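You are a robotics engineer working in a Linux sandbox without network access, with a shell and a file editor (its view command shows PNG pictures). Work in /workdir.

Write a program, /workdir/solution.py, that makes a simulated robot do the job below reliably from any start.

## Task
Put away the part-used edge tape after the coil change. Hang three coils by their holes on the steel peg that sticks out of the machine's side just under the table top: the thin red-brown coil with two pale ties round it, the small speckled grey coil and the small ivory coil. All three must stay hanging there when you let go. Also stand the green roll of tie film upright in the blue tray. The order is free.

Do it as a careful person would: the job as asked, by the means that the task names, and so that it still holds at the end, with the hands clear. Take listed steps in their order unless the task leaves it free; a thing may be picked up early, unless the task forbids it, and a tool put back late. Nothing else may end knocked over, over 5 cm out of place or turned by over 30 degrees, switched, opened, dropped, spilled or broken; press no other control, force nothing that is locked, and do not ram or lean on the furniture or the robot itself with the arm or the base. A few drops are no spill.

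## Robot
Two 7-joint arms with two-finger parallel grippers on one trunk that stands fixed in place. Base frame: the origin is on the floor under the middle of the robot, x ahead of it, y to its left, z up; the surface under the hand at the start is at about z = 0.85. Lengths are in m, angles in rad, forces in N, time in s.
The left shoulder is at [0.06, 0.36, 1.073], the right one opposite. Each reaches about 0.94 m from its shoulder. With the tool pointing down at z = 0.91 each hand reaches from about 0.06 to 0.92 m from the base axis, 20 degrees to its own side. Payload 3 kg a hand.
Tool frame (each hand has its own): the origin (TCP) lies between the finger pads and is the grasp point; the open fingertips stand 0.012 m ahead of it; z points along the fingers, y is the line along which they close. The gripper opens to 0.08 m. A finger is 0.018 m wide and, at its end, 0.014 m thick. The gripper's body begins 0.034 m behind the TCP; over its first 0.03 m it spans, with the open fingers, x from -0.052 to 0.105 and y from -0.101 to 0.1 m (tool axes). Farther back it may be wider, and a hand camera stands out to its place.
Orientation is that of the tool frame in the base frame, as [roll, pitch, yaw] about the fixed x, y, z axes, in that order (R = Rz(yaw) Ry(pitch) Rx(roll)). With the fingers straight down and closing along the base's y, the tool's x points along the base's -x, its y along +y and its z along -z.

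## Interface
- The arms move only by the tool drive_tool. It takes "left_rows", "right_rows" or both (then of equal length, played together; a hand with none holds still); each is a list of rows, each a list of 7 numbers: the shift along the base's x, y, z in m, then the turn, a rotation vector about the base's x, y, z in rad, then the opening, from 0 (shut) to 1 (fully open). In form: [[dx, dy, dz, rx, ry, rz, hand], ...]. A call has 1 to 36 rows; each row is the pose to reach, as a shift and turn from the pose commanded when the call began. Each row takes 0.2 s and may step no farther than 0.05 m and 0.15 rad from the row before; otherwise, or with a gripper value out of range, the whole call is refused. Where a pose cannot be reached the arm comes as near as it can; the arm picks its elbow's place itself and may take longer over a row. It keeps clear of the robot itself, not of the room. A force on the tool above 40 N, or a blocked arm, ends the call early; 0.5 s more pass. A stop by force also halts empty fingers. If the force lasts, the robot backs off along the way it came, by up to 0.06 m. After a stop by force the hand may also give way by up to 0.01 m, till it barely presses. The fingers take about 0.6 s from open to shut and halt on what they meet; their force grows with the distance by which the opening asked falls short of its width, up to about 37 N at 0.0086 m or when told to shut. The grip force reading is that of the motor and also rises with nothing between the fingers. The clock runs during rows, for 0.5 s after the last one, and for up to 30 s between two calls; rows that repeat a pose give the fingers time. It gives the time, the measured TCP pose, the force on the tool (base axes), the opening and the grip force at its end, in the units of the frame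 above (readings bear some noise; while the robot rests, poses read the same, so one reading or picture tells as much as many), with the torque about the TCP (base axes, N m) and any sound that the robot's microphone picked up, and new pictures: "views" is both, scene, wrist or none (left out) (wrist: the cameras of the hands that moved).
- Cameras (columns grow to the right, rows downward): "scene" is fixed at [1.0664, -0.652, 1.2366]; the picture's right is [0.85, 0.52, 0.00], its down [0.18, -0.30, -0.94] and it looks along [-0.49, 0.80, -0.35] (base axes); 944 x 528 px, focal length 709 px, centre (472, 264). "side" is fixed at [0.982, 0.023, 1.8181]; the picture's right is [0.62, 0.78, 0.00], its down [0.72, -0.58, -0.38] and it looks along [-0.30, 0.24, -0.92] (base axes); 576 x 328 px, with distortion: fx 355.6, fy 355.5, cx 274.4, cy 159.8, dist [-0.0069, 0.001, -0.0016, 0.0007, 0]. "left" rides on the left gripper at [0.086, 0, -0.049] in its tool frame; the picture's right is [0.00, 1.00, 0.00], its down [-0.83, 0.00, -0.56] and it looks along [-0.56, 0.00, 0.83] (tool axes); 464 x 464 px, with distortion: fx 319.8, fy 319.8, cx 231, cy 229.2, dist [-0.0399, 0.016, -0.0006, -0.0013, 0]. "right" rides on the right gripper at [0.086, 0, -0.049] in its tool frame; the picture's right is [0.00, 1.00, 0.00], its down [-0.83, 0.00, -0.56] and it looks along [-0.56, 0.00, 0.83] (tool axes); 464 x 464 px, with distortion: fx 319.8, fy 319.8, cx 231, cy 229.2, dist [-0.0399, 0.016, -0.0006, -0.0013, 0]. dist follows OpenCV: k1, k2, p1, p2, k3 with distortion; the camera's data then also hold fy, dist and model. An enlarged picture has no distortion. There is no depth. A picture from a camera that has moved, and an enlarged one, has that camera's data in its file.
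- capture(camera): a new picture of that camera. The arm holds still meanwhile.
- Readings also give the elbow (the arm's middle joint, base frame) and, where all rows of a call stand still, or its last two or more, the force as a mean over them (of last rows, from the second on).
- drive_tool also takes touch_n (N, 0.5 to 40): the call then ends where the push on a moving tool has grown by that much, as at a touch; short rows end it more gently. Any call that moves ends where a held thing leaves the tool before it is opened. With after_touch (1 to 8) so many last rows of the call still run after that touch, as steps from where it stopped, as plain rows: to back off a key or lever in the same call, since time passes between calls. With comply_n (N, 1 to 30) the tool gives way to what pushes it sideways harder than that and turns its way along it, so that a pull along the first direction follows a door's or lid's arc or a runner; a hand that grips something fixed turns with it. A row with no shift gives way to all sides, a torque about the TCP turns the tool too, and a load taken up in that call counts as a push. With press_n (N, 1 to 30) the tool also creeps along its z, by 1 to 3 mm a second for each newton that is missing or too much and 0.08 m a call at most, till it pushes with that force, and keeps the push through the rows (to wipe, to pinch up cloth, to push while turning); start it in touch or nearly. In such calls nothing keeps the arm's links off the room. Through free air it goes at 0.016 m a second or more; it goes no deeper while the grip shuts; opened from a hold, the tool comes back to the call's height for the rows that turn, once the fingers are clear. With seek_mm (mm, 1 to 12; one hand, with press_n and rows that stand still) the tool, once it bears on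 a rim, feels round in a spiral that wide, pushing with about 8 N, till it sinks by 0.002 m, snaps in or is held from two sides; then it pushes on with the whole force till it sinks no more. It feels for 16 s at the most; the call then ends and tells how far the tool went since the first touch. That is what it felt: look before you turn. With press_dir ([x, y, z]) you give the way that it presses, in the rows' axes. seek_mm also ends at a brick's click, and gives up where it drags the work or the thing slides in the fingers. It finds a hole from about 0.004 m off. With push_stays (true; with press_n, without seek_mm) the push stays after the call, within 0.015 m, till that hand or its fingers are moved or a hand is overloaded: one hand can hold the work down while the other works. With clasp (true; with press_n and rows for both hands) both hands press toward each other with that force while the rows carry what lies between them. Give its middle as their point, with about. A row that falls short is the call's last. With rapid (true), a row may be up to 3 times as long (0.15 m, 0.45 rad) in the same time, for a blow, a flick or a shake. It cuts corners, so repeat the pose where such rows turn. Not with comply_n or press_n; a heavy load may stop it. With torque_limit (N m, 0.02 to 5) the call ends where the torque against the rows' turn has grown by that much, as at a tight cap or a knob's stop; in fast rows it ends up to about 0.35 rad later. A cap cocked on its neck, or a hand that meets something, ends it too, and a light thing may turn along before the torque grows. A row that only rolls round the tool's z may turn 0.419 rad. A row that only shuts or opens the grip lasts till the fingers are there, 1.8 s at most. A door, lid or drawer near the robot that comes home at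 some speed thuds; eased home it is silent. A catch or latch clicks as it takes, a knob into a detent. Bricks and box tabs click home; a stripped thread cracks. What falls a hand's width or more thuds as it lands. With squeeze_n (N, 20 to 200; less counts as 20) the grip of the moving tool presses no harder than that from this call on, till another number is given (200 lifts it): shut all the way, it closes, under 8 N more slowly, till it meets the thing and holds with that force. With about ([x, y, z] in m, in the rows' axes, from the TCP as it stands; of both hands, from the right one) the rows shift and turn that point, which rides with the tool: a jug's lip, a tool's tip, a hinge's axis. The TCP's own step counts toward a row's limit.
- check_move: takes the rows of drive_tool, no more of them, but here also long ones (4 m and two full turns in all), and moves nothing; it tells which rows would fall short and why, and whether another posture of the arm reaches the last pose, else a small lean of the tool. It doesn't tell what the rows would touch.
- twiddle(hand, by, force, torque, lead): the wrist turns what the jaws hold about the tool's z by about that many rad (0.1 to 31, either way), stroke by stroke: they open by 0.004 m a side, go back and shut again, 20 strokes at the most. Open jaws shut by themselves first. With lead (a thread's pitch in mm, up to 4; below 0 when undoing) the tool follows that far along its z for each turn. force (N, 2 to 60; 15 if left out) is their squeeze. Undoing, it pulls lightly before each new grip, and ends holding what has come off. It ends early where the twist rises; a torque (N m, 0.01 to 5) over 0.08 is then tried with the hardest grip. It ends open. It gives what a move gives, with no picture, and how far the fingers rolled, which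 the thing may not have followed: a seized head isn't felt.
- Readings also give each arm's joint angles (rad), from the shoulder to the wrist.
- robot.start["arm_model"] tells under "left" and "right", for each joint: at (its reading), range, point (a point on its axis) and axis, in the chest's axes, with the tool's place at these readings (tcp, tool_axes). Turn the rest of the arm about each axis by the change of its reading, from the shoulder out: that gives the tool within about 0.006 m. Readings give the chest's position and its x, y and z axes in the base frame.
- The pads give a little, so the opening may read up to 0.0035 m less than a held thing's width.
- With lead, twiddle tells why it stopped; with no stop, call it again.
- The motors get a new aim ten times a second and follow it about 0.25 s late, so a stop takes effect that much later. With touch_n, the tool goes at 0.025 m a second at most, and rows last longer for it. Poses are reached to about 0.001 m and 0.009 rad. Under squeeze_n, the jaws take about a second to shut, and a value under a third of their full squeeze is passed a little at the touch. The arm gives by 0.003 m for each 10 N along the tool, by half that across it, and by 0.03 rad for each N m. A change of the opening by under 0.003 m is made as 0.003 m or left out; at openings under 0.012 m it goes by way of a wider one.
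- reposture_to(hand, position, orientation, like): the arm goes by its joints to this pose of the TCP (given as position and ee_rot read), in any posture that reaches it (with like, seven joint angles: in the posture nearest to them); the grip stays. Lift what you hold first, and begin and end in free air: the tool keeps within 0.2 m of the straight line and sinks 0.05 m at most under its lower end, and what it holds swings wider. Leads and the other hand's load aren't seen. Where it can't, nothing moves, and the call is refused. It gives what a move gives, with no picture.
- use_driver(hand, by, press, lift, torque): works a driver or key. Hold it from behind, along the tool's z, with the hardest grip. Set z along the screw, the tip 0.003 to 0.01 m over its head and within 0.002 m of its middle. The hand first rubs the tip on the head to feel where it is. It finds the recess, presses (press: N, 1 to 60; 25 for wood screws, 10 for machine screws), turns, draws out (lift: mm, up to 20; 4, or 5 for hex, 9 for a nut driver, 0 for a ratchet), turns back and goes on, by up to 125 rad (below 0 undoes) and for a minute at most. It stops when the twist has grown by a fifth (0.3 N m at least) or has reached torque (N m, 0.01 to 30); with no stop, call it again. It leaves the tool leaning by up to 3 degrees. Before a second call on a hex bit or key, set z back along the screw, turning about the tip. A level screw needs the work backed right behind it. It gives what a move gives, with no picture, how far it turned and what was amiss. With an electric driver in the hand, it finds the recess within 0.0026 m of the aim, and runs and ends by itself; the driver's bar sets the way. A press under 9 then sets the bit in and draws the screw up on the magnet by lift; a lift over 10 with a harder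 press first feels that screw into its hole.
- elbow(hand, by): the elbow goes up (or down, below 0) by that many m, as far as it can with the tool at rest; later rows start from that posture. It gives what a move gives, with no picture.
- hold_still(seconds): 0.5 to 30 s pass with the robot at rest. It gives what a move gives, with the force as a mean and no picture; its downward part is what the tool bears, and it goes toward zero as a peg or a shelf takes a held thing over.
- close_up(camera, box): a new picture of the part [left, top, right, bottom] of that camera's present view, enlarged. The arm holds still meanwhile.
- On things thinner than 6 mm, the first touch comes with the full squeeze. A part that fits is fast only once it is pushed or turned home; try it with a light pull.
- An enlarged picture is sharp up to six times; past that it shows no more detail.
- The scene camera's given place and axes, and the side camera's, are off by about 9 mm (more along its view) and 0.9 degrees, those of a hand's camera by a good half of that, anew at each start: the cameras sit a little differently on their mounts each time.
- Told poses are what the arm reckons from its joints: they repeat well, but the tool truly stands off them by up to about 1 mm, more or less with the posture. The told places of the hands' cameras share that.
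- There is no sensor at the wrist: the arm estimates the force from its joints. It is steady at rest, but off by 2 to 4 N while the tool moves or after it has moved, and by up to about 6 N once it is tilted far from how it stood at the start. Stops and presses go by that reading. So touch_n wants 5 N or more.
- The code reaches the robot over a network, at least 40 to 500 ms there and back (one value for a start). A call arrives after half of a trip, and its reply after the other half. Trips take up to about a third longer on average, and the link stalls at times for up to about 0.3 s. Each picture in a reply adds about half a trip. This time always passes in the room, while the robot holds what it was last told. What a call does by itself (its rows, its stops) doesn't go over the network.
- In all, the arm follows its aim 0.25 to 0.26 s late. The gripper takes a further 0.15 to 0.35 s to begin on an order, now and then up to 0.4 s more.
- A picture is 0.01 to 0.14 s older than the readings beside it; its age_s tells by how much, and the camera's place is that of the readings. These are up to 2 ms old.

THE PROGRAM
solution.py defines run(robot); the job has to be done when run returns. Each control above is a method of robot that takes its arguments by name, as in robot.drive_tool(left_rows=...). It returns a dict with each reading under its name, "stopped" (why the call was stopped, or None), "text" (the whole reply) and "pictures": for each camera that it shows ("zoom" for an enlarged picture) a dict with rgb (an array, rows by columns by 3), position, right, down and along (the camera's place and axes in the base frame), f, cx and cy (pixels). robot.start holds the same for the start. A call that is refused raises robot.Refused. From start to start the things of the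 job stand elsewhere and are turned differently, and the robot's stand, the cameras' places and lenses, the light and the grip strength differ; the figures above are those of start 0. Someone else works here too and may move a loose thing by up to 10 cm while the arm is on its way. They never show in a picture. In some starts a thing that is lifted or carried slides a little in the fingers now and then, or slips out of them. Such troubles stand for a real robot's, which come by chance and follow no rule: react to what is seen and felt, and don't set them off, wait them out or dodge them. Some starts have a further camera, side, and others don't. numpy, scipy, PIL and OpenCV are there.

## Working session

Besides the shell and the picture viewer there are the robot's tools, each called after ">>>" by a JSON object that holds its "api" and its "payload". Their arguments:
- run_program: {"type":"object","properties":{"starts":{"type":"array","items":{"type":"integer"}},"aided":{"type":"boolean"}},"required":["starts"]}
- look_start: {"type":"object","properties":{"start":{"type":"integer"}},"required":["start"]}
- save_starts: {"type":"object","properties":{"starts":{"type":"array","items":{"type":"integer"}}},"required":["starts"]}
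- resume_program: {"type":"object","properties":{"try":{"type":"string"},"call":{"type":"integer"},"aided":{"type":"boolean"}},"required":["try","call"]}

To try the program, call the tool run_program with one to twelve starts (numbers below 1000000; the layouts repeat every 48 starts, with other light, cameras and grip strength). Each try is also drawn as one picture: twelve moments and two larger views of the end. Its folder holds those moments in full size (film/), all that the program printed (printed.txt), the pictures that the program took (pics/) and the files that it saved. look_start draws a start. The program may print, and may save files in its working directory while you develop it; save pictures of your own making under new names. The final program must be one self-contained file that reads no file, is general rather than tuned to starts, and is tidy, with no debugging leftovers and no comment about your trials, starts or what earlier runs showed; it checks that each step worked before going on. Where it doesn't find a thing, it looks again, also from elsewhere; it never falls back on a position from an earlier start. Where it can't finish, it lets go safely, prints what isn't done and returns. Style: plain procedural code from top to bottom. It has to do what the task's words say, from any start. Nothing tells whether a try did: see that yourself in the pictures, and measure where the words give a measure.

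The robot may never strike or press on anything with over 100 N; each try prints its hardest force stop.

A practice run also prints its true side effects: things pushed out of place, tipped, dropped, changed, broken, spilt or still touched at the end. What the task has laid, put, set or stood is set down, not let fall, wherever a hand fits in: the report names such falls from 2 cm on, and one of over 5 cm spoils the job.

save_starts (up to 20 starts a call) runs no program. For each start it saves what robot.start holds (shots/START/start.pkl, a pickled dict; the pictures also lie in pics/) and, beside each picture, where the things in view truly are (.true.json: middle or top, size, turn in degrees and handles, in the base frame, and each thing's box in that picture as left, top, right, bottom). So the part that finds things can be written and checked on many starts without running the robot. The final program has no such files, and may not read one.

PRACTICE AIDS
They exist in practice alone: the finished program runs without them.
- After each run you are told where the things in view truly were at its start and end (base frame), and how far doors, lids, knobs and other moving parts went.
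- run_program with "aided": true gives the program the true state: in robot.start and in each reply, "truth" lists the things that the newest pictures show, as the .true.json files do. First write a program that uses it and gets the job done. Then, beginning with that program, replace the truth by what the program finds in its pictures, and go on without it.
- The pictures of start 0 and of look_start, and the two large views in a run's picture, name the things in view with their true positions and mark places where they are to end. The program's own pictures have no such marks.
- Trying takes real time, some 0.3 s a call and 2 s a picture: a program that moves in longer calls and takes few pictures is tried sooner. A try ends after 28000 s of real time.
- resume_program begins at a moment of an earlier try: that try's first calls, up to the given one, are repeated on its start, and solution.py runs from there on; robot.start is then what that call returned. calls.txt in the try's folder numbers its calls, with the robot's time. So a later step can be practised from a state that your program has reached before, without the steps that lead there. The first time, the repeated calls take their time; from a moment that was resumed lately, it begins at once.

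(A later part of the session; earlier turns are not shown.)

>>> {"api": "run_program", "payload": {"starts": [0,2,3,4,5,6,8,9,10,11,12,13], "aided": true}}

```text
start 0: the program crashed; ended at 227 s after 117 calls; force stops 0; side effects: none; picture: runs/009_start0/film.png
truly, at the start (base frame, m): red-brown tape coil middle [0.527, 0.228, 0.861], turned 130.0 degrees; coil peg top [0.578, -0.059, 0.757], turned -45.0 degrees; small grey tape coil middle [0.774, -0.013, 0.859], turned -23.0 degrees; small ivory tape coil middle [0.816, 0.308, 0.866], turned 122.0 degrees; green tie film roll middle [0.913, 0.489, 0.886], turned -65.0 degrees; offcut tray top [0.742, 0.571, 0.854], turned 130.0 degrees; hard felt pad middle [0.933, 0.113, 0.862], turned -55.0 degrees; part label middle [0.976, -0.113, 0.868], turned -135.0 degrees; oak drawer panel middle [0.976, -0.113, 0.859], turned -135.0 degrees
truly, at the end (base frame, m): red-brown tape coil middle [0.601, -0.035, 0.656], turned 155.0 degrees; coil peg top [0.578, -0.059, 0.757], turned -45.0 degrees; small grey tape coil middle [0.583, -0.053, 0.681], turned 129.0 degrees; small ivory tape coil middle [0.561, -0.075, 0.693], turned 142.0 degrees; green tie film roll middle [0.987, 0.509, 0.886], turned -68.0 degrees; offcut tray top [0.742, 0.571, 0.854], turned 130.0 degrees; lid middle [0.848, 0.651, 0.974], turned 135.0 degrees; glue pellet jar middle [0.848, 0.651, 0.914], turned 135.0 degrees; blue offcut tray middle [0.742, 0.571, 0.872], turned 130.0 degrees; tape offcut middle [0.773, 0.594, 0.854], turned 130.0 degrees; tape offcut middle [0.731, 0.563, 0.854], turned 130.0 degrees; tape offcut middle [0.746, 0.587, 0.854], turned 130.0 degrees; tape offcut middle [0.704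, 0.556, 0.854], turned 130.0 degrees; steel measuring cup middle [0.94, 0.686, 0.89], turned -135.0 degrees; wooden rubbing block middle [1.061, 0.396, 0.866], turned -45.0 degrees; sanding block middle [1.046, 0.651, 0.865], turned -135.0 degrees
MOVED roll
Traceback (most recent call last):
  File "solution.py", line 474, in run
    roll(robot)
    ~~~~^^^^^^^
  File "solution.py", line 424, in roll
    _, axes, b, yaw, room = best; print('ROLL GRASP', np.degrees(b), yaw, room)
    ^^^^^^^^^^^^^^^^^^^^^
TypeError: cannot unpack non-iterable NoneType object

start 2: the program ran to its end; ended at 235 s after 130 calls; force stops 0; side effects: none; picture: runs/009_start2/film.png
truly, at the start (base frame, m): red-brown tape coil middle [0.463, 0.322, 0.861], turned -151.0 degrees; coil peg top [0.507, 0.012, 0.757], turned -45.0 degrees; small grey tape coil middle [0.682, 0.112, 0.859], turned -64.0 degrees; small ivory tape coil middle [0.812, 0.354, 0.866], turned 36.0 degrees; green tie film roll middle [0.863, 0.562, 0.886], turned 12.0 degrees; offcut tray top [0.612, 0.565, 0.854], turned 37.0 degrees; blue offcut tray middle [0.612, 0.565, 0.872], turned 37.0 degrees; tape offcut middle [0.604, 0.577, 0.854], turned 37.0 degrees; tape offcut middle [0.598, 0.604, 0.854], turned 37.0 degrees; tape offcut middle [0.632, 0.533, 0.854], turned 37.0 degrees; tape offcut middle [0.626, 0.56, 0.854], turned 37.0 degrees
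truly, at the end (base frame, m): red-brown tape coil middle [0.531, 0.036, 0.656], turned -48.0 degrees; coil peg top [0.507, 0.012, 0.757], turned -45.0 degrees; small grey tape coil middle [0.513, 0.018, 0.681], turned -24.0 degrees; small ivory tape coil middle [0.491, -0.003, 0.693], turned 132.0 degrees; green tie film roll middle [0.612, 0.565, 0.891], turned 18.0 degrees; offcut tray top [0.612, 0.565, 0.854], turned 37.0 degrees; tape offcut middle [0.598, 0.604, 0.854], turned 37.0 degrees; tape offcut middle [0.604, 0.577, 0.854], turned 37.0 degrees; blue offcut tray middle [0.612, 0.565, 0.872], turned 37.0 degrees; tape offcut middle [0.626, 0.56, 0.854], turned 37.0 degrees; tape offcut middle [0.632, 0.533, 0.854], turned 37.0 degrees

start 3: the program ran to its end; ended at 115 s after 80 calls; force stops 0; side effects: coil brown on the floor; picture: runs/009_start3/film.png
truly, at the start (base frame, m): red-brown tape coil middle [0.525, 0.197, 0.861], turned 57.0 degrees; coil peg top [0.578, -0.129, 0.757], turned -45.0 degrees; small grey tape coil middle [0.721, -0.019, 0.859], turned -25.0 degrees; small ivory tape coil middle [0.847, 0.256, 0.866], turned -37.0 degrees; green tie film roll middle [0.92, 0.501, 0.886], turned -154.0 degrees; offcut tray top [0.696, 0.441, 0.854], turned -16.0 degrees; tape offcut middle [0.683, 0.405, 0.854], turned -15.0 degrees; blue offcut tray middle [0.696, 0.441, 0.872], turned -16.0 degrees; tape offcut middle [0.701, 0.427, 0.854], turned -15.0 degrees; tape offcut middle [0.7, 0.454, 0.854], turned -15.0 degrees; tape offcut middle [0.719, 0.476, 0.854], turned -16.0 degrees
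truly, at the end (base frame, m): red-brown tape coil middle [0.381, -0.059, 0.011], turned -160.0 degrees; coil peg top [0.578, -0.129, 0.757], turned -45.0 degrees; small grey tape coil middle [0.722, -0.019, 0.859], turned -25.0 degrees; small ivory tape coil middle [0.847, 0.256, 0.866], turned -37.0 degrees; green tie film roll middle [0.696, 0.441, 0.891], turned -154.0 degrees; offcut tray top [0.696, 0.441, 0.854], turned -15.0 degrees
LOST red , 1.3668]
right_position: [0.4715, -0.0757, 0.9739]
right_ee_rot: [-3.133, 0.003, -0.735]
right_wrist_force: [-0.9, 0.8, -1.0]
right_torque: [0.12, -0.36, -0.04]
right_grip_width: 0.0
right_grip_force: 29.2
right_joint angles: [0.478, -0.012, 0.126, 2.358, 0.01, 0.789, -1.812]
right_elbow: 
SETBACK lost
LOST red 4, 0.265, 1.3668]
right_position: [0.4145, -0.0242, 0.9504]
right_ee_rot: [-3.138, -0.002, -0.811]
right_wrist_force: [0.0, 0.4, -1.3]
right_torque: [-0.04, -0.19, 0.0]
right_grip_width: 0.0
right_grip_force: 27.6
right_joint angles: [0.672, 0.0, 0.087, 2.414, -0.002, 0.724, -1.569]
right_e
SETBACK lost

start 4: the program ran to its end; ended at 304 s after 165 calls; force stops 0; side effects: none; picture: runs/009_start4/film.png
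truly, at the start (base frame, m): red-brown tape coil middle [0.552, 0.17, 0.861], turned -135.0 degrees; coil peg top [0.578, -0.129, 0.757], turned -45.0 degrees; small grey tape coil middle [0.738, -0.046, 0.859], turned 34.0 degrees; small ivory tape coil middle [0.856, 0.219, 0.866], turned -135.0 degrees; green tie film roll middle [0.911, 0.393, 0.886], turned 115.0 degrees; offcut tray top [0.742, 0.473, 0.854], turned 117.0 degrees; tape offcut middle [0.701, 0.467, 0.854], turned 117.0 degrees; tape offcut middle [0.729, 0.468, 0.854], turned 117.0 degrees; blue offcut tray middle [0.742, 0.473, 0.872], turned 117.0 degrees; tape offcut middle [0.749, 0.487, 0.854], turned 117.0 degrees
truly, at the end (base frame, m): red-brown tape coil middle [0.606, -0.101, 0.655], turned -45.0 degrees; coil peg top [0.578, -0.129, 0.757], turned -45.0 degrees; small grey tape coil middle [0.592, -0.115, 0.68], turned 136.0 degrees; small ivory tape coil middle [0.561, -0.146, 0.693], turned -46.0 degrees; green tie film roll middle [0.743, 0.473, 0.891], turned 122.0 degrees; offcut tray top [0.742, 0.473, 0.854], turned 117.0 degrees
MOVED red [0.552 0.17  0.861] [0.629 0.212 0.861]
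LOST ivory  0.3192, 1.2569]
right_position: [0.38, -0.4202, 1.1499]
right_ee_rot: [-3.138, 0.0, -3.14]
right_wrist_force: [-2.2, -0.9, 0.4]
right_torque: [0.28, -0.06, -0.22]
right_grip_width: 0.08
right_grip_force: 0.0
right_joint angles: [-0.18, -0.75, -0.003, 2.541, -0.007, 1.351, -0.182]
right_e
SETBACK lost
LOST ivory 0.3201, 1.2581]
right_position: [0.3802, -0.4203, 1.1497]
right_ee_rot: [-3.138, 0.0, -3.14]
right_wrist_force: [-1.4, -0.5, 1.0]
right_torque: [0.22, -0.12, -0.24]
right_grip_width: 0.08
right_grip_force: 0.0
right_joint angles: [-0.18, -0.75, -0.003, 2.541, -0.007, 1.349, -0.182]
right_
SETBACK lost

start 5: the program crashed; ended at 216 s after 117 calls; force stops 0; side effects: none; picture: runs/009_start5/film.png
truly, at the start (base frame, m): red-brown tape coil middle [0.552, 0.311, 0.861], turned -135.0 degrees; coil peg top [0.578, 0.012, 0.757], turned -45.0 degrees; small grey tape coil middle [0.705, 0.11, 0.859], turned -129.0 degrees; small ivory tape coil middle [0.864, 0.403, 0.866], turned 172.0 degrees; green tie film roll middle [0.799, 0.621, 0.886], turned -168.0 degrees; offcut tray top [0.68, 0.562, 0.854], turned 139.0 degrees; tape offcut middle [0.644, 0.541, 0.854], turned 139.0 degrees; tape offcut middle [0.67, 0.552, 0.854], turned 139.0 degrees; blue offcut tray middle [0.68, 0.562, 0.872], turned 139.0 degrees; tape offcut middle [0.681, 0.578, 0.854], turned 139.0 degrees; tape offcut middle [0.706, 0.589, 0.854], turned 139.0 degrees
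truly, at the end (base frame, m): red-brown tape coil middle [0.583, 0.019, 0.658], turned -46.0 degrees; coil peg top [0.578, 0.012, 0.757], turned -45.0 degrees; small grey tape coil middle [0.604, 0.038, 0.679], turned -44.0 degrees; small ivory tape coil middle [0.561, -0.005, 0.693], turned -67.0 degrees; green tie film roll middle [0.799, 0.621, 0.886], turned -168.0 degrees; offcut tray top [0.68, 0.562, 0.854], turned 139.0 degrees; tape offcut middle [0.644, 0.541, 0.854], turned 139.0 degrees; blue offcut tray middle [0.68, 0.562, 0.872], turned 139.0 degrees; tape offcut middle [0.67, 0.552, 0.854], turned 139.0 degrees; tape offcut middle [0.681, 0.578, 0.854], turned 139.0 degrees; tape offcut middle [0.706, 0.589, 0.854], turned 139.0 degrees
MOVED ivory [0.616 0.193 0.866] [0.647 0.246 0.866]
Traceback (most recent call last):
  File "solution.py", line 474, in run
    roll(robot)
    ~~~~^^^^^^^
  File "solution.py", line 426, in roll
    travel(robot, hand, g - 0.16 * z + 0.04 * UP, axes)
    ~~~~~~^^^^^^^^^^^^^^^^^^^^^^^^^^^^^^^^^^^^^^^^^^^^^
  File "solution.py", line 189, in travel
    raise Setback("the %s hand can't reach a place it needs" % hand)
<run_path>.Setback: the left hand can't reach a place it needs

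start 6: the program ran to its end; ended at 256 s after 152 calls; force stops 0; side effects: none; picture: runs/009_start6/film.png
truly, at the start (base frame, m): red-brown tape coil middle [0.501, 0.321, 0.861], turned 47.0 degrees; coil peg top [0.542, 0.047, 0.757], turned -45.0 degrees; small grey tape coil middle [0.692, 0.122, 0.859], turned -111.0 degrees; small ivory tape coil middle [0.785, 0.416, 0.866], turned 49.0 degrees; green tie film roll middle [0.904, 0.639, 0.886], turned -99.0 degrees; offcut tray top [0.706, 0.611, 0.854], turned 68.0 degrees; tape offcut middle [0.674, 0.637, 0.854], turned 68.0 degrees; tape offcut middle [0.693, 0.617, 0.854], turned 68.0 degrees; blue offcut tray middle [0.706, 0.611, 0.872], turned 68.0 degrees; part label middle [0.94, -0.007, 0.868], turned -135.0 degrees; hard felt pad middle [0.898, 0.219, 0.862], turned -55.0 degrees; tape offcut middle [0.721, 0.615, 0.854], turned 68.0 degrees; oak drawer panel middle [0.94, -0.007, 0.859], turned -135.0 degrees; tape offcut middle [0.74, 0.595, 0.854], turned 68.0 degrees
truly, at the end (base frame, m): red-brown tape coil middle [0.566, 0.071, 0.656], turned 134.0 degrees; coil peg top [0.542, 0.047, 0.757], turned -45.0 degrees; small grey tape coil middle [0.547, 0.052, 0.681], turned -42.0 degrees; small ivory tape coil middle [0.525, 0.031, 0.693], turned 134.0 degrees; green tie film roll middle [0.706, 0.611, 0.891], turned -96.0 degrees; offcut tray top [0.706, 0.611, 0.854], turned 68.0 degrees
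MOVED grey [0.692 0.122 0.859] [0.729 0.156 0.859]

start 8: the program ran to its end; ended at 257 s after 147 calls; force stops 0; side effects: none; picture: runs/009_start8/film.png
truly, at the start (base frame, m): red-brown tape coil middle [0.552, 0.24, 0.861], turned -135.0 degrees; coil peg top [0.578, -0.059, 0.757], turned -45.0 degrees; small grey tape coil middle [0.809, 0.02, 0.859], turned 143.0 degrees; small ivory tape coil middle [0.878, 0.273, 0.866], turned 131.0 degrees; green tie film roll middle [0.906, 0.552, 0.886], turned -38.0 degrees; offcut tray top [0.694, 0.516, 0.854], turned 136.0 degrees; tape offcut middle [0.658, 0.497, 0.854], turned 136.0 degrees; tape offcut middle [0.684, 0.507, 0.854], turned 136.0 degrees; blue offcut tray middle [0.694, 0.516, 0.872], turned 136.0 degrees; tape offcut middle [0.697, 0.532, 0.854], turned 136.0 degrees; tape offcut middle [0.723, 0.542, 0.854], turned 136.0 degrees
truly, at the end (base frame, m): red-brown tape coil middle [0.6, -0.037, 0.656], turned -46.0 degrees; coil peg top [0.578, -0.059, 0.757], turned -45.0 degrees; small grey tape coil middle [0.582, -0.054, 0.681], turned -54.0 degrees; small ivory tape coil middle [0.56, -0.076, 0.692], turned 149.0 degrees; green tie film roll middle [0.694, 0.515, 0.891], turned -36.0 degrees; offcut tray top [0.694, 0.516, 0.854], turned 136.0 degrees

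start 9: the program ran to its end; ended at 311 s after 150 calls; force stops 0; side effects: none; picture: runs/009_start9/film.png
truly, at the start (base frame, m): red-brown tape coil middle [0.503, 0.368, 0.861], turned -48.0 degrees; coil peg top [0.578, 0.012, 0.757], turned -45.0 degrees; small grey tape coil middle [0.747, 0.081, 0.859], turned 16.0 degrees; small ivory tape coil middle [0.834, 0.396, 0.866], turned 40.0 degrees; green tie film roll middle [0.878, 0.596, 0.886], turned 18.0 degrees; offcut tray top [0.677, 0.556, 0.854], turned 41.0 degrees; blue offcut tray middle [0.677, 0.556, 0.872], turned 41.0 degrees; tape offcut middle [0.668, 0.568, 0.854], turned 41.0 degrees; tape offcut middle [0.661, 0.595, 0.854], turned 41.0 degrees; tape offcut middle [0.699, 0.526, 0.854], turned 41.0 degrees; tape offcut middle [0.692, 0.553, 0.854], turned 41.0 degrees
truly, at the end (base frame, m): red-brown tape coil middle [0.586, 0.021, 0.658], turned -26.0 degrees; coil peg top [0.578, 0.012, 0.757], turned -45.0 degrees; small grey tape coil middle [0.605, 0.039, 0.678], turned 133.0 degrees; small ivory tape coil middle [0.561, -0.005, 0.693], turned 132.0 degrees; green tie film roll middle [0.677, 0.556, 0.891], turned 19.0 degrees; offcut tray top [0.677, 0.556, 0.854], turned 41.0 degrees
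MOVED grey [0.747 0.081 0.859] [0.777 0.17  0.859]

start 10: the program ran to its end; ended at 255 s after 146 calls; force stops 0; side effects: none; picture: runs/009_start10/film.png
truly, at the start (base frame, m): red-brown tape coil middle [0.478, 0.3, 0.861], turned -56.0 degrees; coil peg top [0.542, -0.023, 0.757], turned -45.0 degrees; small grey tape coil middle [0.694, 0.115, 0.859], turned 149.0 degrees; small ivory tape coil middle [0.793, 0.362, 0.866], turned 51.0 degrees; green tie film roll middle [0.878, 0.564, 0.886], turned -17.0 degrees; offcut tray top [0.698, 0.521, 0.854], turned -129.0 degrees; tape offcut middle [0.67, 0.547, 0.854], turned -129.0 degrees; tape offcut middle [0.682, 0.522, 0.854], turned -129.0 degrees; blue offcut tray middle [0.698, 0.521, 0.872], turned -129.0 degrees; tape offcut middle [0.708, 0.512, 0.854], turned -129.0 degrees; tape offcut middle [0.72, 0.486, 0.854], turned -129.0 degrees; lid middle [0.813, 0.686, 0.974], turned 135.0 degrees; glue pellet jar middle [0.813, 0.686, 0.914], turned 135.0 degrees
truly, at the end (base frame, m): red-brown tape coil middle [0.572, 0.005, 0.656], turned -38.0 degrees; coil peg top [0.542, -0.023, 0.757], turned -45.0 degrees; small grey tape coil middle [0.548, -0.017, 0.68], turned -57.0 degrees; small ivory tape coil middle [0.526, -0.039, 0.693], turned 134.0 degrees; green tie film roll middle [0.699, 0.521, 0.891], turned -17.0 degrees; offcut tray top [0.698, 0.521, 0.854], turned -129.0 degrees
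LOST ivory 1.3671]
right_position: [0.3797, -0.4204, 1.1496]
right_ee_rot: [3.141, 0.004, 3.14]
right_wrist_force: [1.7, 1.9, -1.1]
right_torque: [-0.26, 0.18, 0.04]
right_grip_width: 0.0794
right_grip_force: 0.1
right_joint angles: [-0.18, -0.752, -0.005, 2.545, -0.002, 1.347, -0.18]
right_elbow: [
SETBACK lost

start 11: the program ran to its end; ended at 250 s after 134 calls; force stops 0; side effects: tie film tipped; green tie film roll was let fall 4 cm into its place; picture: runs/009_start11/film.png
truly, at the start (base frame, m): red-brown tape coil middle [0.488, 0.12, 0.861], turned -136.0 degrees; coil peg top [0.578, -0.2, 0.757], turned -45.0 degrees; small grey tape coil middle [0.756, -0.131, 0.859], turned 105.0 degrees; small ivory tape coil middle [0.856, 0.188, 0.866], turned -139.0 degrees; green tie film roll middle [0.919, 0.421, 0.886], turned -49.0 degrees; offcut tray top [0.657, 0.305, 0.854], turned 126.0 degrees; tape offcut middle [0.618, 0.292, 0.854], turned 126.0 degrees; blue offcut tray middle [0.657, 0.305, 0.872], turned 126.0 degrees; tape offcut middle [0.645, 0.297, 0.854], turned 126.0 degrees; tape offcut middle [0.662, 0.32, 0.854], turned 126.0 degrees; tape offcut middle [0.689, 0.325, 0.854], turned 126.0 degrees; hard felt pad middle [0.933, -0.028, 0.862], turned -55.0 degrees; part label middle [0.976, -0.255, 0.868], turned -135.0 degrees; oak drawer panel middle [0.976, -0.255, 0.859], turned -135.0 degrees
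truly, at the end (base frame, m): red-brown tape coil middle [0.605, -0.173, 0.656], turned -46.0 degrees; coil peg top [0.578, -0.2, 0.757], turned -45.0 degrees; small grey tape coil middle [0.583, -0.194, 0.681], turned 168.0 degrees; small ivory tape coil middle [0.562, -0.217, 0.692], turned -47.0 degrees; green tie film roll middle [0.954, 0.397, 0.879], turned -121.0 degrees
truly, parts that move: edge cleaner spray bottle trigger turns from 0 (shut) to 20 (open) degrees: -0 at the start, -0 to -0 on the way, -0 at the end
MOVED grey [ 0.756 -0.131  0.859] [ 0.794 -0.097  0.859]
LOST roll 631, 0.3039, 1.1809]
right_position: [0.3803, -0.4203, 1.1501]
right_ee_rot: [3.138, 0.001, -3.136]
right_wrist_force: [1.5, -0.2, -0.3]
right_torque: [0.08, 0.14, -0.12]
right_grip_width: 0.08
right_grip_force: 0.1
right_joint angles: [-0.176, -0.75, -0.009, 2.541, -0.002, 1.349, -0.188]

SETBACK lost

start 12: the program ran to its end; ended at 308 s after 134 calls; force stops 0; side effects: tie film tipped; green tie film roll was let fall 5 cm into its place; picture: runs/009_start12/film.png
truly, at the start (base frame, m): red-brown tape coil middle [0.516, 0.347, 0.861], turned -135.0 degrees; coil peg top [0.542, 0.047, 0.757], turned -45.0 degrees; small grey tape coil middle [0.698, 0.118, 0.859], turned 132.0 degrees; small ivory tape coil middle [0.82, 0.396, 0.866], turned -135.0 degrees; green tie film roll middle [0.924, 0.5, 0.886], turned 80.0 degrees; offcut tray top [0.681, 0.629, 0.854], turned 149.0 degrees; tape offcut middle [0.649, 0.602, 0.854], turned 149.0 degrees; tape offcut middle [0.673, 0.617, 0.854], turned 149.0 degrees
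truly, at the end (base frame, m): red-brown tape coil middle [0.556, 0.061, 0.657], turned -46.0 degrees; coil peg top [0.542, 0.047, 0.757], turned -45.0 degrees; small grey tape coil middle [0.573, 0.079, 0.678], turned -92.0 degrees; small ivory tape coil middle [0.525, 0.033, 0.692], turned -47.0 degrees; green tie film roll middle [0.893, 0.569, 0.879], turned -8.0 degrees; offcut tray top [0.681, 0.629, 0.854], turned 149.0 degrees
MOVED red [0.516 0.347 0.861] [0.583 0.284 0.861]
LOST roll elbow: [0.3611, 0.411, 1.189]
right_position: [0.3801, -0.4201, 1.1504]
right_ee_rot: [3.14, 0.0, -3.14]
right_wrist_force: [0.3, -0.3, -0.5]
right_torque: [0.01, 0.26, -0.11]
right_grip_width: 0.0798
right_grip_force: 0.1
right_joint angles: [-0.187, -0.75, 0.0, 2.541, 0.002, 1.351, -0.19
SETBACK lost

start 13: the program ran to its end; ended at 422 s after 214 calls; force stops 0; side effects: none; picture: runs/009_start13/film.png
truly, at the start (base frame, m): red-brown tape coil middle [0.52, 0.128, 0.861], turned -118.0 degrees; coil peg top [0.578, -0.2, 0.757], turned -45.0 degrees; small grey tape coil middle [0.745, -0.107, 0.859], turned 119.0 degrees; small ivory tape coil middle [0.854, 0.181, 0.866], turned 135.0 degrees; green tie film roll middle [0.961, 0.435, 0.886], turned 91.0 degrees; offcut tray top [0.733, 0.388, 0.854], turned 154.0 degrees; tape offcut middle [0.705, 0.359, 0.854], turned 154.0 degrees; blue offcut tray middle [0.733, 0.388, 0.872], turned 154.0 degrees; tape offcut middle [0.726, 0.376, 0.854], turned 154.0 degrees; tape offcut middle [0.731, 0.404, 0.854], turned 154.0 degrees; tape offcut middle [0.752, 0.421, 0.854], turned 154.0 degrees; lid middle [0.849, 0.509, 0.974], turned 135.0 degrees; glue pellet jar middle [0.849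, 0.509, 0.914], turned 135.0 degrees
truly, at the end (base frame, m): red-brown tape coil middle [0.606, -0.172, 0.656], turned -44.0 degrees; coil peg top [0.578, -0.2, 0.757], turned -45.0 degrees; small grey tape coil middle [0.586, -0.192, 0.681], turned -71.0 degrees; small ivory tape coil middle [0.559, -0.219, 0.693], turned 154.0 degrees; green tie film roll middle [0.963, 0.438, 0.886], turned 89.0 degrees; offcut tray top [0.733, 0.388, 0.854], turned 154.0 degrees
truly, parts that move: edge cleaner spray bottle trigger turns from 0 (shut) to 20 (open) degrees: -0 at the start, -0 to -0 on the way, -0 at the end
MOVED red [0.52  0.128 0.861] [0.574 0.103 0.861]
LOST roll 25.1
left_joint angles: [-0.101, 1.018, 0.031, 0.949, -0.045, 0.562, -3.117]
left_elbow: [0.3708, 0.3889, 1.1689]
right_position: [0.3796, -0.4199, 1.1499]
right_ee_rot: [-3.138, 0.003, 3.14]
right_wrist_force: [-0.2, -1.8, -0.7]
right_torque: [0.13, -0.06, -0.09]
right_grip_width: 0.0797

SETBACK lost
LOST roll ce: 26.6
left_joint angles: [-0.108, 1.018, 0.04, 0.955, -0.038, 0.564, -3.124]
left_elbow: [0.3711, 0.3899, 1.1691]
right_position: [0.3798, -0.4199, 1.1498]
right_ee_rot: [-3.138, 0.003, 3.14]
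right_wrist_force: [-0.8, -1.6, 0.4]
right_torque: [0.28, -0.25, -0.06]
right_grip_width: 0.079
SETBACK lost
LOST roll ft_grip_force: 26.1
left_joint angles: [-0.098, 1.018, 0.024, 0.953, -0.017, 0.557, -3.138]
left_elbow: [0.3711, 0.3879, 1.1689]
right_position: [0.3797, -0.4198, 1.1499]
right_ee_rot: [-3.138, 0.003, 3.14]
right_wrist_force: [-0.2, -1.0, 0.3]
right_torque: [0.03, 0.12, 0.16]
right_grip_wi
SETBACK lost
LOST roll left_grip_force: 24.7
left_joint angles: [-0.332, 1.023, 0.377, 1.091, -0.208, 0.311, -3.335]
left_elbow: [0.3629, 0.432, 1.172]
right_position: [0.3799, -0.4198, 1.15]
right_ee_rot: [-3.138, 0.004, 3.14]
right_wrist_force: [-1.5, -0.4, 0.4]
right_torque: [0.14, -0.15, 0.04]
right_grip_wid
SETBACK lost
LOST roll e: 18.7
left_joint angles: [-0.337, 1.028, 0.387, 1.087, -0.202, 0.309, -3.348]
left_elbow: [0.3631, 0.4331, 1.1709]
right_position: [0.3799, -0.42, 1.1498]
right_ee_rot: [-3.138, 0.004, 3.14]
right_wrist_force: [0.1, -0.2, -0.6]
right_torque: [-0.01, -0.11, 0.03]
right_grip_width: 0.0797

SETBACK lost
LOST roll rce: 17.3
left_joint angles: [-0.328, 1.025, 0.375, 1.089, -0.206, 0.311, -3.334]
left_elbow: [0.363, 0.4312, 1.1719]
right_position: [0.3799, -0.42, 1.15]
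right_ee_rot: [-3.138, 0.004, 3.14]
right_wrist_force: [-0.1, -1.2, 0.6]
right_torque: [0.12, 0.02, 0.17]
right_grip_width: 0.0797
rig
SETBACK lost
```

```bash
cd /workdir; cut -c1-260 runs/009_start3/trace.txt | sed -n 1,90p | grep -v '^right_\|^left_\|^chest'
```

```text
  r t2 p 0.400 -0.100 1.300 e 0.6/0.002 q 0.52 -0.37 0.10 1.87 0.04 1.64 0.62 F -1 -0 -1 T 0.20 -0.31 -0.04 w 0.0800  
  l t5 p 0.400 0.360 1.300 e 0.4/0.003 q 0.03 -0.63 -0.02 2.08 -0.01 1.70 0.01 F -2 0 0 T -0.08 -0.13 -0.05 w 0.0800  
  r t7 p 0.527 -0.180 0.911 e 0.2/0.002 q 0.41 0.11 -0.05 2.39 0.01 0.64 -0.42 F -0 0 1 T 0.14 -0.09 -0.10 w 0.0800  
  r t10 p 0.553 -0.191 0.910 e 0.7/0.004 q 0.32 0.17 0.01 2.32 -0.01 0.66 -1.25 F -2 1 -0 T 0.04 -0.27 -0.08 w 0.0800  
  r t15 p 0.516 -0.154 0.911 e 0.5/0.005 q 0.48 0.12 -0.06 2.39 0.02 0.64 0.43 F -1 0 0 T -0.05 -0.44 -0.19 w 0.0800  
COIL red
  l t17 p 0.300 0.601 1.150 e 0.7/0.003 q -0.75 -0.70 -0.03 2.51 -0.01 1.33 -0.77 F 1 0 2 T -0.13 0.13 0.05 w 0.0800  
  r t19 p 0.516 -0.153 1.050 e 0.3/0.004 q 0.47 -0.12 -0.05 2.26 -0.00 1.00 0.44 F -1 1 -2 T 0.01 -0.24 -0.11 w 0.0800  
  r t22 p 0.457 0.053 1.050 e 0.4/0.001 q 0.65 0.10 0.16 2.00 -0.02 1.04 -1.63 F -0 -0 0 T 0.06 -0.29 -0.01 w 0.0800  
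  r t24 p 0.451 0.110 0.907 e 0.8/0.002 q 0.70 0.40 0.18 1.98 -0.10 0.77 -1.50 F -1 1 2 T -0.10 -0.40 0.07 w 0.0641  
  r t27 p 0.452 0.109 0.864 e 0.4/0.000 q 0.71 0.48 0.17 1.98 -0.13 0.69 -1.49 F 0 0 0 T -0.15 -0.19 0.07 w 0.0641  
  r t29 p 0.453 0.109 0.864 e 0.8/0.011 q 0.71 0.48 0.17 1.98 -0.13 0.69 -1.48 F 1 -1 1 T 0.01 -0.18 -0.29 w 0.0284  
HELD gripped red [  -5. -113.    3.] tilt 0 yaw 59.0
  r t31 p 0.452 0.109 0.950 e 0.5/0.005 q 0.68 0.33 0.21 1.96 -0.09 0.87 -1.51 F 0 -0 -6 T -0.28 0.15 -0.16 w 0.0278  
  r t33 p 0.471 -0.076 0.974 e 211.6/0.051 q 0.48 -0.01 0.13 2.36 0.01 0.79 -1.81 F -1 1 -1 T 0.12 -0.36 -0.04 w 0.0000 stopped in row 8 (right hand): the held thing left the tool; the commanded pose is now the measured one 
LOST red , 1.3668]
right joints allow a turn about the tool's z of: [3.84, -1.745]
stopped in row 8 (right hand): the held thing left the tool; the commanded pose is now the measured one
{'name': 'red-brown tape coil', 'centre': [0.497, 0.054, 0.861], 'size': [0.256, 0.256, 0.022], 'yaw': 68.0, 'tilt': 0, 'foot_top_z': [0.85, 0.872]}
  r t38 p 0.471 -0.076 0.974 e 0.2/0.002 q 0.48 -0.01 0.13 2.36 0.01 0.79 -1.81 F -1 1 -1 T 0.13 -0.27 -0.18 w 0.0798  
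SETBACK lost
COIL red
  r t39 p 0.472 -0.076 1.050 e 0.5/0.002 q 0.47 -0.12 0.13 2.27 0.02 0.99 -1.82 F -2 0 -1 T -0.04 -0.31 0.01 w 0.0798  
  r t40 p 0.412 -0.081 1.051 e 1.0/0.007 q 0.66 -0.27 0.01 2.42 -0.00 0.99 -1.66 F 1 0 0 T -0.02 -0.07 -0.11 w 0.0798  
  r t42 p 0.413 -0.025 0.906 e 1.1/0.004 q 0.69 0.09 0.07 2.44 -0.02 0.61 -1.56 F -0 -0 1 T 0.12 -0.21 0.13 w 0.0638  
  r t45 p 0.415 -0.024 0.864 e 0.5/0.004 q 0.69 0.20 0.07 2.44 -0.04 0.50 -1.54 F -1 1 2 T -0.15 -0.24 0.03 w 0.0638  
  r t47 p 0.415 -0.025 0.864 e 0.4/0.012 q 0.69 0.20 0.07 2.44 -0.03 0.51 -1.53 F -1 0 2 T -0.06 -0.19 -0.16 w 0.0299  
HELD gripped red [  -1. -113.    3.] tilt 0 yaw 68.0
  r t49 p 0.414 -0.024 0.950 e 0.5/0.005 q 0.67 0.00 0.09 2.41 -0.00 0.72 -1.57 F 0 0 -1 T -0.04 -0.19 0.00 w 0.0000 stopped in row 7 (right hand): the held thing left the tool; the commanded pose is now the measured one 
LOST red 4, 0.265, 1.3668]
right joints allow a turn about the tool's z of: [3.491, -1.92]
stopped in row 7 (right hand): the held thing left the tool; the commanded pose is now the measured one
{'name': 'red-brown tape coil', 'centre': [0.381, -0.059, 0.011], 'size': [0.256, 0.256, 0.022], 'yaw': -160.0, 'tilt': 180, 'foot_top_z': [0.0, 0.022]}
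  r t54 p 0.414 -0.024 0.950 e 0.1/0.002 q 0.67 0.00 0.09 2.41 -0.00 0.73 -1.57 F -0 0 -1 T -0.02 -0.17 0.01 w 0.0800  
SETBACK lost
  r t55 p 0.413 -0.024 1.050 e 1.1/0.002 q 0.67 -0.15 0.09 2.31 0.02 0.99 -1.58 F -0 -0 -1 T 0.03 -0.28 -0.06 w 0.0800  
  r t58 p 0.380 -0.420 1.150 e 0.4/0.004 q -0.17 -0.75 -0.01 2.54 -0.01 1.35 -0.18 F 1 1 -1 T 0.00 0.01 0.11 w 0.0800  
  l t60 p 0.600 0.419 1.200 e 0.8/0.003 q -0.15 -0.06 0.04 1.81 0.00 1.40 -0.11 F -1 2 0 T -0.21 -0.03 -0.01 w 0.0800  
  l t60 p 0.600 0.420 1.200 e 0.2/0.001 q -0.15 -0.06 0.04 1.81 0.00 1.39 -0.11 F -0 1 0 T -0.15 0.07 -0.01 w 0.0800  
ROLL GRASP 55.0 0.9999999999999993 0.015029963361638109
  l t64 p 0.868 0.381 1.039 e 0.5/0.005 q 0.41 0.84 -0.44 1.18 -0.72 1.01 -1.49 F -2 1 2 T -0.32 0.02 -0.27 w 0.0800  
  l t66 p 0.897 0.448 0.948 e 0.5/0.004 q 0.27 1.06 -0.43 1.02 -0.71 0.90 -1.48 F -1 -1 0 T -0.01 -0.05 -0.20 w 0.0800  
  l t70 p 0.920 0.501 0.907 e 0.3/0.004 q 0.12 1.28 -0.41 0.72 -0.65 0.91 -1.56 F -4 1 1 T -0.16 -0.14 -0.42 w 0.0800  
  l t72 p 0.920 0.501 0.907 e 0.1/0.006 q 0.12 1.28 -0.41 0.72 -0.66 0.91 -1.56 F -5 1 2 T -0.26 -0.16 -0.51 w 0.0586  
HELD gripped roll [-17.   0.  12.] tilt 0 yaw -154.0
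  l t74 p 0.905 0.499 0.977 e 0.7/0.005 q 0.18 1.05 -0.42 0.97 -0.69 0.88 -1.57 F -1 0 -3 T 0.03 -0.10 -0.19 w 0.0586  
  l t78 p 0.705 0.168 0.977 e 0.3/0.004 q 0.84 0.44 -0.46 1.93 -1.16 0.75 -1.10 F -1 2 1 T -0.22 0.14 -0.27 w 0.0580  
HELD over roll [-16.  -0.  13.] tilt 0 yaw -178.0
  l t80 p 0.705 0.168 0.927 e 0.3/0.004 q 0.83 0.53 -0.45 1.92 -1.20 0.70 -1.00 F -2 1 2 T -0.26 0.09 -0.31 w 0.0580  
  l t82 p 0.706 0.168 0.907 e 4.1/0.006 q 0.83 0.57 -0.45 1.91 -1.22 0.68 -0.96 F -3 1 3 T -0.17 -0.02 -0.29 w 0.0580 stopped in row 6 (left hand): the force on the tool changed by as much as was asked; the commanded pose now lies on the row's line, as far alo
  l t83 p 0.706 0.168 0.907 e 0.0/0.000 q 0.83 0.57 -0.45 1.91 -1.22 0.68 -0.96 F -3 1 3 T -0.17 -0.02 -0.28 w 0.0800  
  l t85 p 0.668 0.136 0.971 e 0.7/0.003 q 0.90 0.39 -0.42 1.99 -1.17 0.81 -1.03 F 0 2 -0 T -0.23 -0.05 -0.20 w 0.0800  
  l t87 p 0.668 0.136 1.070 e 0.8/0.002 q 0.90 0.23 -0.40 1.97 -1.10 0.93 -1.22 F -4 1 -1 T 0.03 -0.27 -0.35 w 0.0800  
ROLL GRASP 0.0 -2.220446049250313e-16 0.29160440352008116
  l t90 p 0.707 0.169 1.107 e 0.6/0.004 q 0.30 0.38 -0.02 1.45 0.00 1.31 -0.00 F -2 1 -0 T -0.24 -0.23 -0.04 w 0.0800  
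  l t92 p 0.707 0.169 0.977 e 0.5/0.003 q 0.30 0.47 -0.01 1.66 0.01 1.01 -0.01 F -1 1 1 T -0.03 -0.07 0.09 w 0.0800  
  l t96 p 0.707 0.169 0.907 e 0.3/0.005 q 0.29 0.56 -0.01 1.70 0.01 0.87 -0.01 F -1 -1 2 T 0.06 -0.20 0.07 w 0.0800  
  l t98 p 0.707 0.169 0.907 e 0.2/0.005 q 0.30 0.56 -0.01 1.70 0.01 0.87 -0.01 F -2 -1 1 T 0.04 -0.21 0.08 w 0.0603  
HELD gripped roll [ 0.  0. 21.] tilt 0 yaw -178.0
  l t100 p 0.692 0.173 0.977 e 0.6/0.005 q 0.29 0.42 -0.01 1.73 0.00 0.98 -0.01 F -2 0 -2 T -0.09 -0.22 -0.11 w 0.0603  
  l t103 p 0.696 0.441 0.977 e 0.4/0.005 q 0.03 0.38 -0.18 1.81 0.08 0.96 -0.05 F -1 0 -0 T -0.01 -0.08 -0.04 w 0.0603  
HELD over roll [-0.  0. 21.] tilt 0 yaw -154.0
  l t105 p 0.696 0.441 0.931 e 0.5/0.003 q 0.02 0.44 -0.17 1.84 0.10 0.87 -0.06 F -1 2 2 T -0.16 0.02 -0.09 w 0.0603  
  l t106 p 0.697 0.441 0.912 e 4.0/0.005 q 0.02 0.47 -0.16 1.85 0.10 0.82 -0.06 F 0 1 8 T 0.01 0.14 -0.04 w 0.0603  
  l t108 p 0.697 0.441 0.912 e 3.9/0.005 q 0.02 0.47 -0.16 1.85 0.10 0.82 -0.06 F 0 1 2 T -0.06 0.07 -0.05 w 0.0800  
  l t111 p 0.696 0.441 0.998 e 0.3/0.005 q 0.03 0.35 -0.17 1.80 0.07 1.00 -0.04 F -1 -1 -1 T 0.11 -0.20 -0.07 w 0.0800  
  l t112 p 0.696 0.441 1.070 e 0.4/0.005 q 0.03 0.28 -0.18 1.70 0.05 1.16 -0.03 F -0 1 -0 T -0.05 -0.09 -0.03 w 0.0800  
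  l t115 p 0.300 0.600 1.150 e 0.5/0.004 q -0.76 -0.70 -0.02 2.51 -0.02 1.33 -0.77 F -1 -0 3 T 0.12 -0.12 0.02 w 0.0800  
```

View /workdir/runs/009_start3/film.png

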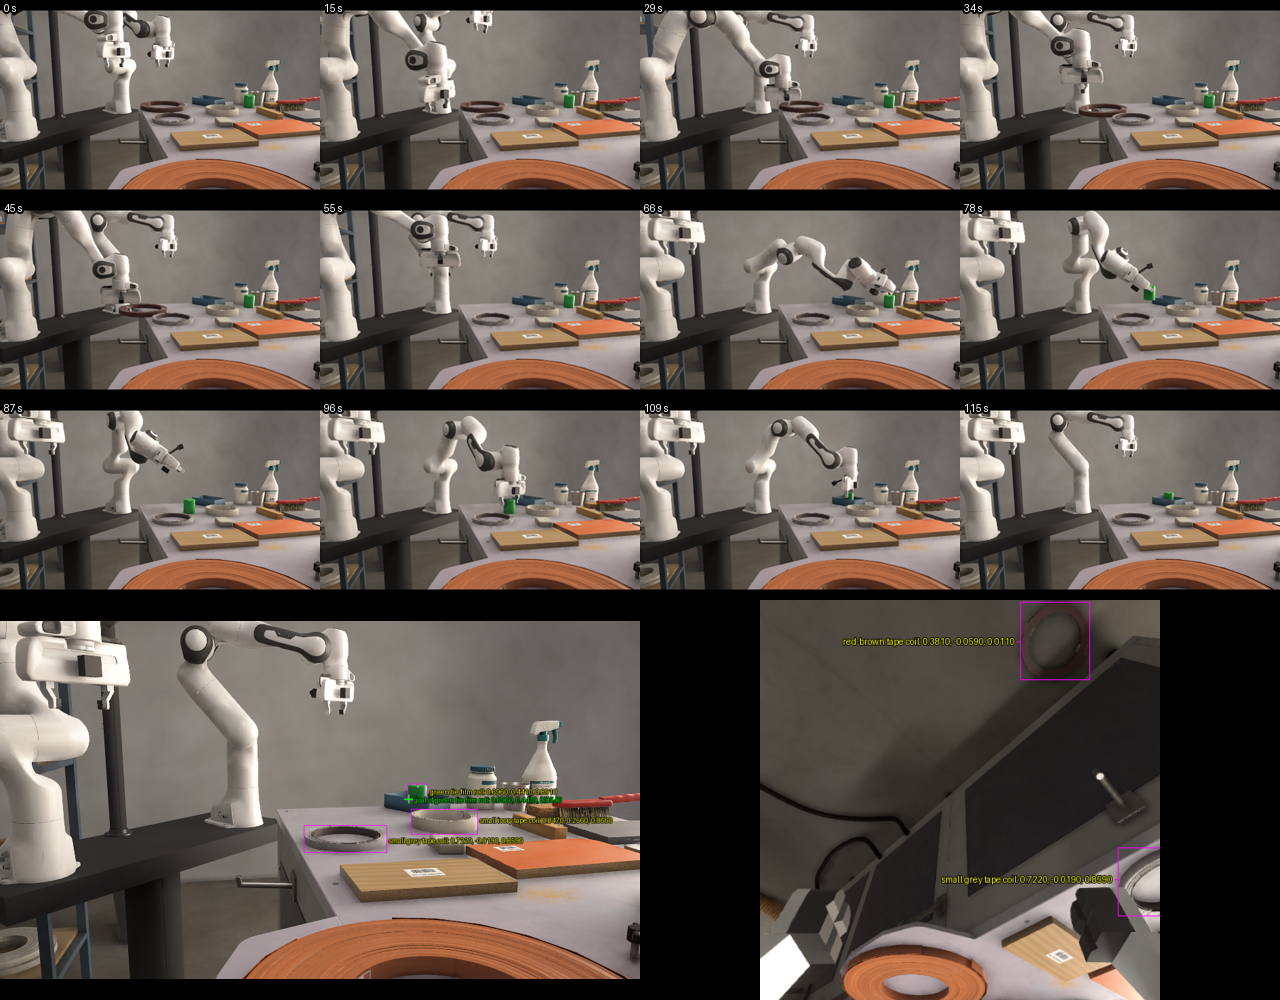

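```bash
cd /workdir && for s in 4 10 11 12; do echo == $s; grep -v '^right_\|^left_\|^chest\|joints allow' runs/009_start$s/trace.txt | grep -B5 -A4 '^LOST' | cut -c1-230; done
```

```text
== 4
  l t142 p 0.780 0.233 0.917 e 0.8/0.004 q 0.14 0.73 0.04 1.38 -0.03 1.03 -1.55 F 0 -0 -0 T 0.03 0.08 0.08 w 0.0530  
  l t146 p 0.781 0.233 0.870 e 0.9/0.004 q 0.14 0.80 0.04 1.39 -0.04 0.95 -1.55 F -0 0 -1 T -0.01 -0.07 0.15 w 0.0530  
  l t148 p 0.781 0.232 0.870 e 1.1/0.002 q 0.14 0.80 0.04 1.40 -0.04 0.95 -1.55 F 1 1 -1 T -0.08 0.14 0.08 w 0.0168  
HELD gripped ivory [ 1. 74.  4.] tilt 0 yaw -134.0
  l t150 p 0.781 0.233 0.929 e 0.3/0.004 q 0.14 0.72 0.05 1.38 -0.04 1.05 -1.55 F -1 1 -2 T -0.19 -0.03 -0.07 w 0.0000 stopped in row 5 (left hand): the held thing left the tool; the commanded pose is now the measured one 
LOST ivory  0.3192, 1.2569]
stopped in row 5 (left hand): the held thing left the tool; the commanded pose is now the measured one
{'name': 'small ivory tape coil', 'centre': [0.854, 0.221, 0.866], 'size': [0.17, 0.17, 0.032], 'yaw': -134.0, 'tilt': 0, 'foot_top_z': [0.85, 0.882]}
  l t155 p 0.781 0.233 0.929 e 0.1/0.002 q 0.14 0.72 0.05 1.38 -0.04 1.05 -1.55 F -1 0 -2 T -0.14 -0.03 -0.04 w 0.0800  
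SETBACK lost
--
  l t166 p 0.778 0.235 0.917 e 0.6/0.003 q 0.14 0.72 0.04 1.40 -0.04 1.02 -1.55 F 0 1 0 T -0.09 0.12 -0.03 w 0.0530  
  l t170 p 0.779 0.234 0.870 e 0.6/0.003 q 0.14 0.79 0.04 1.41 -0.04 0.94 -1.55 F -1 0 -0 T -0.05 -0.22 0.23 w 0.0530  
  l t172 p 0.779 0.234 0.870 e 0.6/0.003 q 0.14 0.79 0.04 1.41 -0.04 0.94 -1.55 F -0 1 -1 T -0.08 -0.03 0.20 w 0.0168  
HELD gripped ivory [-0. 74.  4.] tilt 0 yaw -134.0
  l t174 p 0.779 0.234 0.929 e 0.4/0.003 q 0.13 0.71 0.05 1.39 -0.04 1.04 -1.55 F -0 -0 -1 T -0.05 -0.08 0.09 w 0.0000 stopped in row 5 (left hand): the held thing left the tool; the commanded pose is now the measured one 
LOST ivory 0.3201, 1.2581]
stopped in row 5 (left hand): the held thing left the tool; the commanded pose is now the measured one
{'name': 'small ivory tape coil', 'centre': [0.852, 0.221, 0.866], 'size': [0.17, 0.17, 0.032], 'yaw': -134.0, 'tilt': 0, 'foot_top_z': [0.85, 0.882]}
  l t179 p 0.779 0.234 0.929 e 0.1/0.001 q 0.13 0.71 0.05 1.39 -0.04 1.04 -1.55 F -0 -0 -1 T -0.04 -0.09 0.09 w 0.0800  
SETBACK lost
== 10
  l t136 p 0.716 0.361 0.869 e 0.5/0.004 q -0.04 0.57 0.04 1.79 -0.02 0.77 -1.56 F -2 -1 1 T -0.03 -0.28 -0.09 w 0.0530  
  l t137 p 0.716 0.361 0.869 e 0.4/0.003 q -0.04 0.57 0.04 1.80 -0.02 0.77 -1.56 F -3 -1 3 T -0.33 -0.24 -0.22 w 0.0177  
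HELD gripped ivory [ 2. 75.  3.] tilt 0 yaw 53.0
  l t139 p 0.717 0.362 0.929 e 0.1/0.007 q -0.04 0.48 0.04 1.77 -0.02 0.89 -1.56 F -1 -1 -4 T -0.17 0.04 -0.13 w 0.0177  
  l t141 p 0.600 0.262 0.930 e 119.1/0.165 q 0.04 0.20 0.14 2.21 -0.05 0.74 -1.56 F -1 0 1 T -0.24 -0.27 0.10 w 0.0000 stopped in row 8 (left hand): the held thing left the tool; the commanded pose is now the measured one 
LOST ivory 1.3671]
stopped in row 8 (left hand): the held thing left the tool; the commanded pose is now the measured one
{'name': 'small ivory tape coil', 'centre': [0.712, 0.291, 0.866], 'size': [0.17, 0.17, 0.032], 'yaw': 50.0, 'tilt': 0, 'foot_top_z': [0.85, 0.882]}
  l t146 p 0.600 0.262 0.930 e 0.1/0.003 q 0.04 0.20 0.14 2.21 -0.04 0.74 -1.56 F -0 1 -0 T -0.25 -0.18 0.10 w 0.0797  
SETBACK lost
== 11
  l t231 p 0.891 0.371 0.947 e 0.4/0.002 q 0.38 1.00 -0.44 1.11 -0.73 0.87 -1.45 F -2 -1 -0 T 0.21 -0.23 0.10 w 0.0797  
  l t235 p 0.919 0.421 0.907 e 0.4/0.002 q 0.25 1.19 -0.42 0.88 -0.69 0.85 -1.51 F -1 -0 -1 T -0.13 -0.36 0.12 w 0.0797  
  l t237 p 0.919 0.421 0.907 e 0.4/0.003 q 0.25 1.19 -0.42 0.88 -0.69 0.85 -1.51 F -0 -1 -1 T -0.09 -0.32 0.17 w 0.0579  
HELD gripped roll [-17.   0.  12.] tilt 0 yaw -49.0
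  l t240 p 0.904 0.420 0.977 e 0.4/0.005 q 0.29 1.00 -0.43 1.05 -0.72 0.86 -1.54 F -1 -1 -1 T 0.14 -0.25 0.01 w 0.0461 stopped in row 6 (left hand): the held thing left the tool; the commanded pose is now the measured one 
LOST roll 631, 0.3039, 1.1809]
stopped in row 6 (left hand): the held thing left the tool; the commanded pose is now the measured one
{'name': 'green tie film roll', 'centre': [0.954, 0.397, 0.879], 'size': [0.061, 0.058, 0.072], 'yaw': -121.0, 'tilt': 90, 'foot_top_z': [0.841, 0.916]}
  l t245 p 0.904 0.420 0.977 e 0.1/0.000 q 0.29 1.00 -0.43 1.05 -0.72 0.86 -1.54 F -1 -1 -2 T 0.14 -0.28 0.00 w 0.0800  
SETBACK lost
== 12
  l t281 p 0.895 0.495 0.971 e 0.1/0.005 q -0.19 0.88 0.05 1.13 -0.06 0.70 -3.11 F -0 1 -1 T 0.06 -0.07 0.06 w 0.0799  
  l t287 p 0.924 0.500 0.907 e 0.4/0.005 q -0.19 1.15 0.06 0.81 -0.07 0.75 -3.11 F 1 1 -2 T -0.03 -0.15 0.06 w 0.0799  
  l t289 p 0.924 0.500 0.907 e 0.8/0.005 q -0.19 1.15 0.06 0.81 -0.07 0.75 -3.12 F 0 2 -2 T -0.14 -0.21 -0.01 w 0.0577  
HELD gripped roll [-9. -1. 19.] tilt 0 yaw 80.0
  l t292 p 0.909 0.497 0.977 e 0.6/0.002 q -0.17 0.95 0.02 0.99 -0.02 0.77 -3.13 F 2 1 -3 T 0.00 0.04 -0.03 w 0.0477 stopped in row 6 (left hand): the held thing left the tool; the commanded pose is now the measured one 
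LOST roll elbow: [0.3611, 0.411, 1.189]
stopped in row 6 (left hand): the held thing left the tool; the commanded pose is now the measured one
{'name': 'green tie film roll', 'centre': [0.893, 0.569, 0.879], 'size': [0.061, 0.058, 0.072], 'yaw': -8.0, 'tilt': 90, 'foot_top_z': [0.838, 0.92]}
  l t300 p 0.909 0.497 0.977 e 0.4/0.002 q -0.17 0.95 0.02 0.98 -0.02 0.77 -3.13 F 3 1 -3 T -0.03 0.08 -0.05 w 0.0799  
SETBACK lost
```

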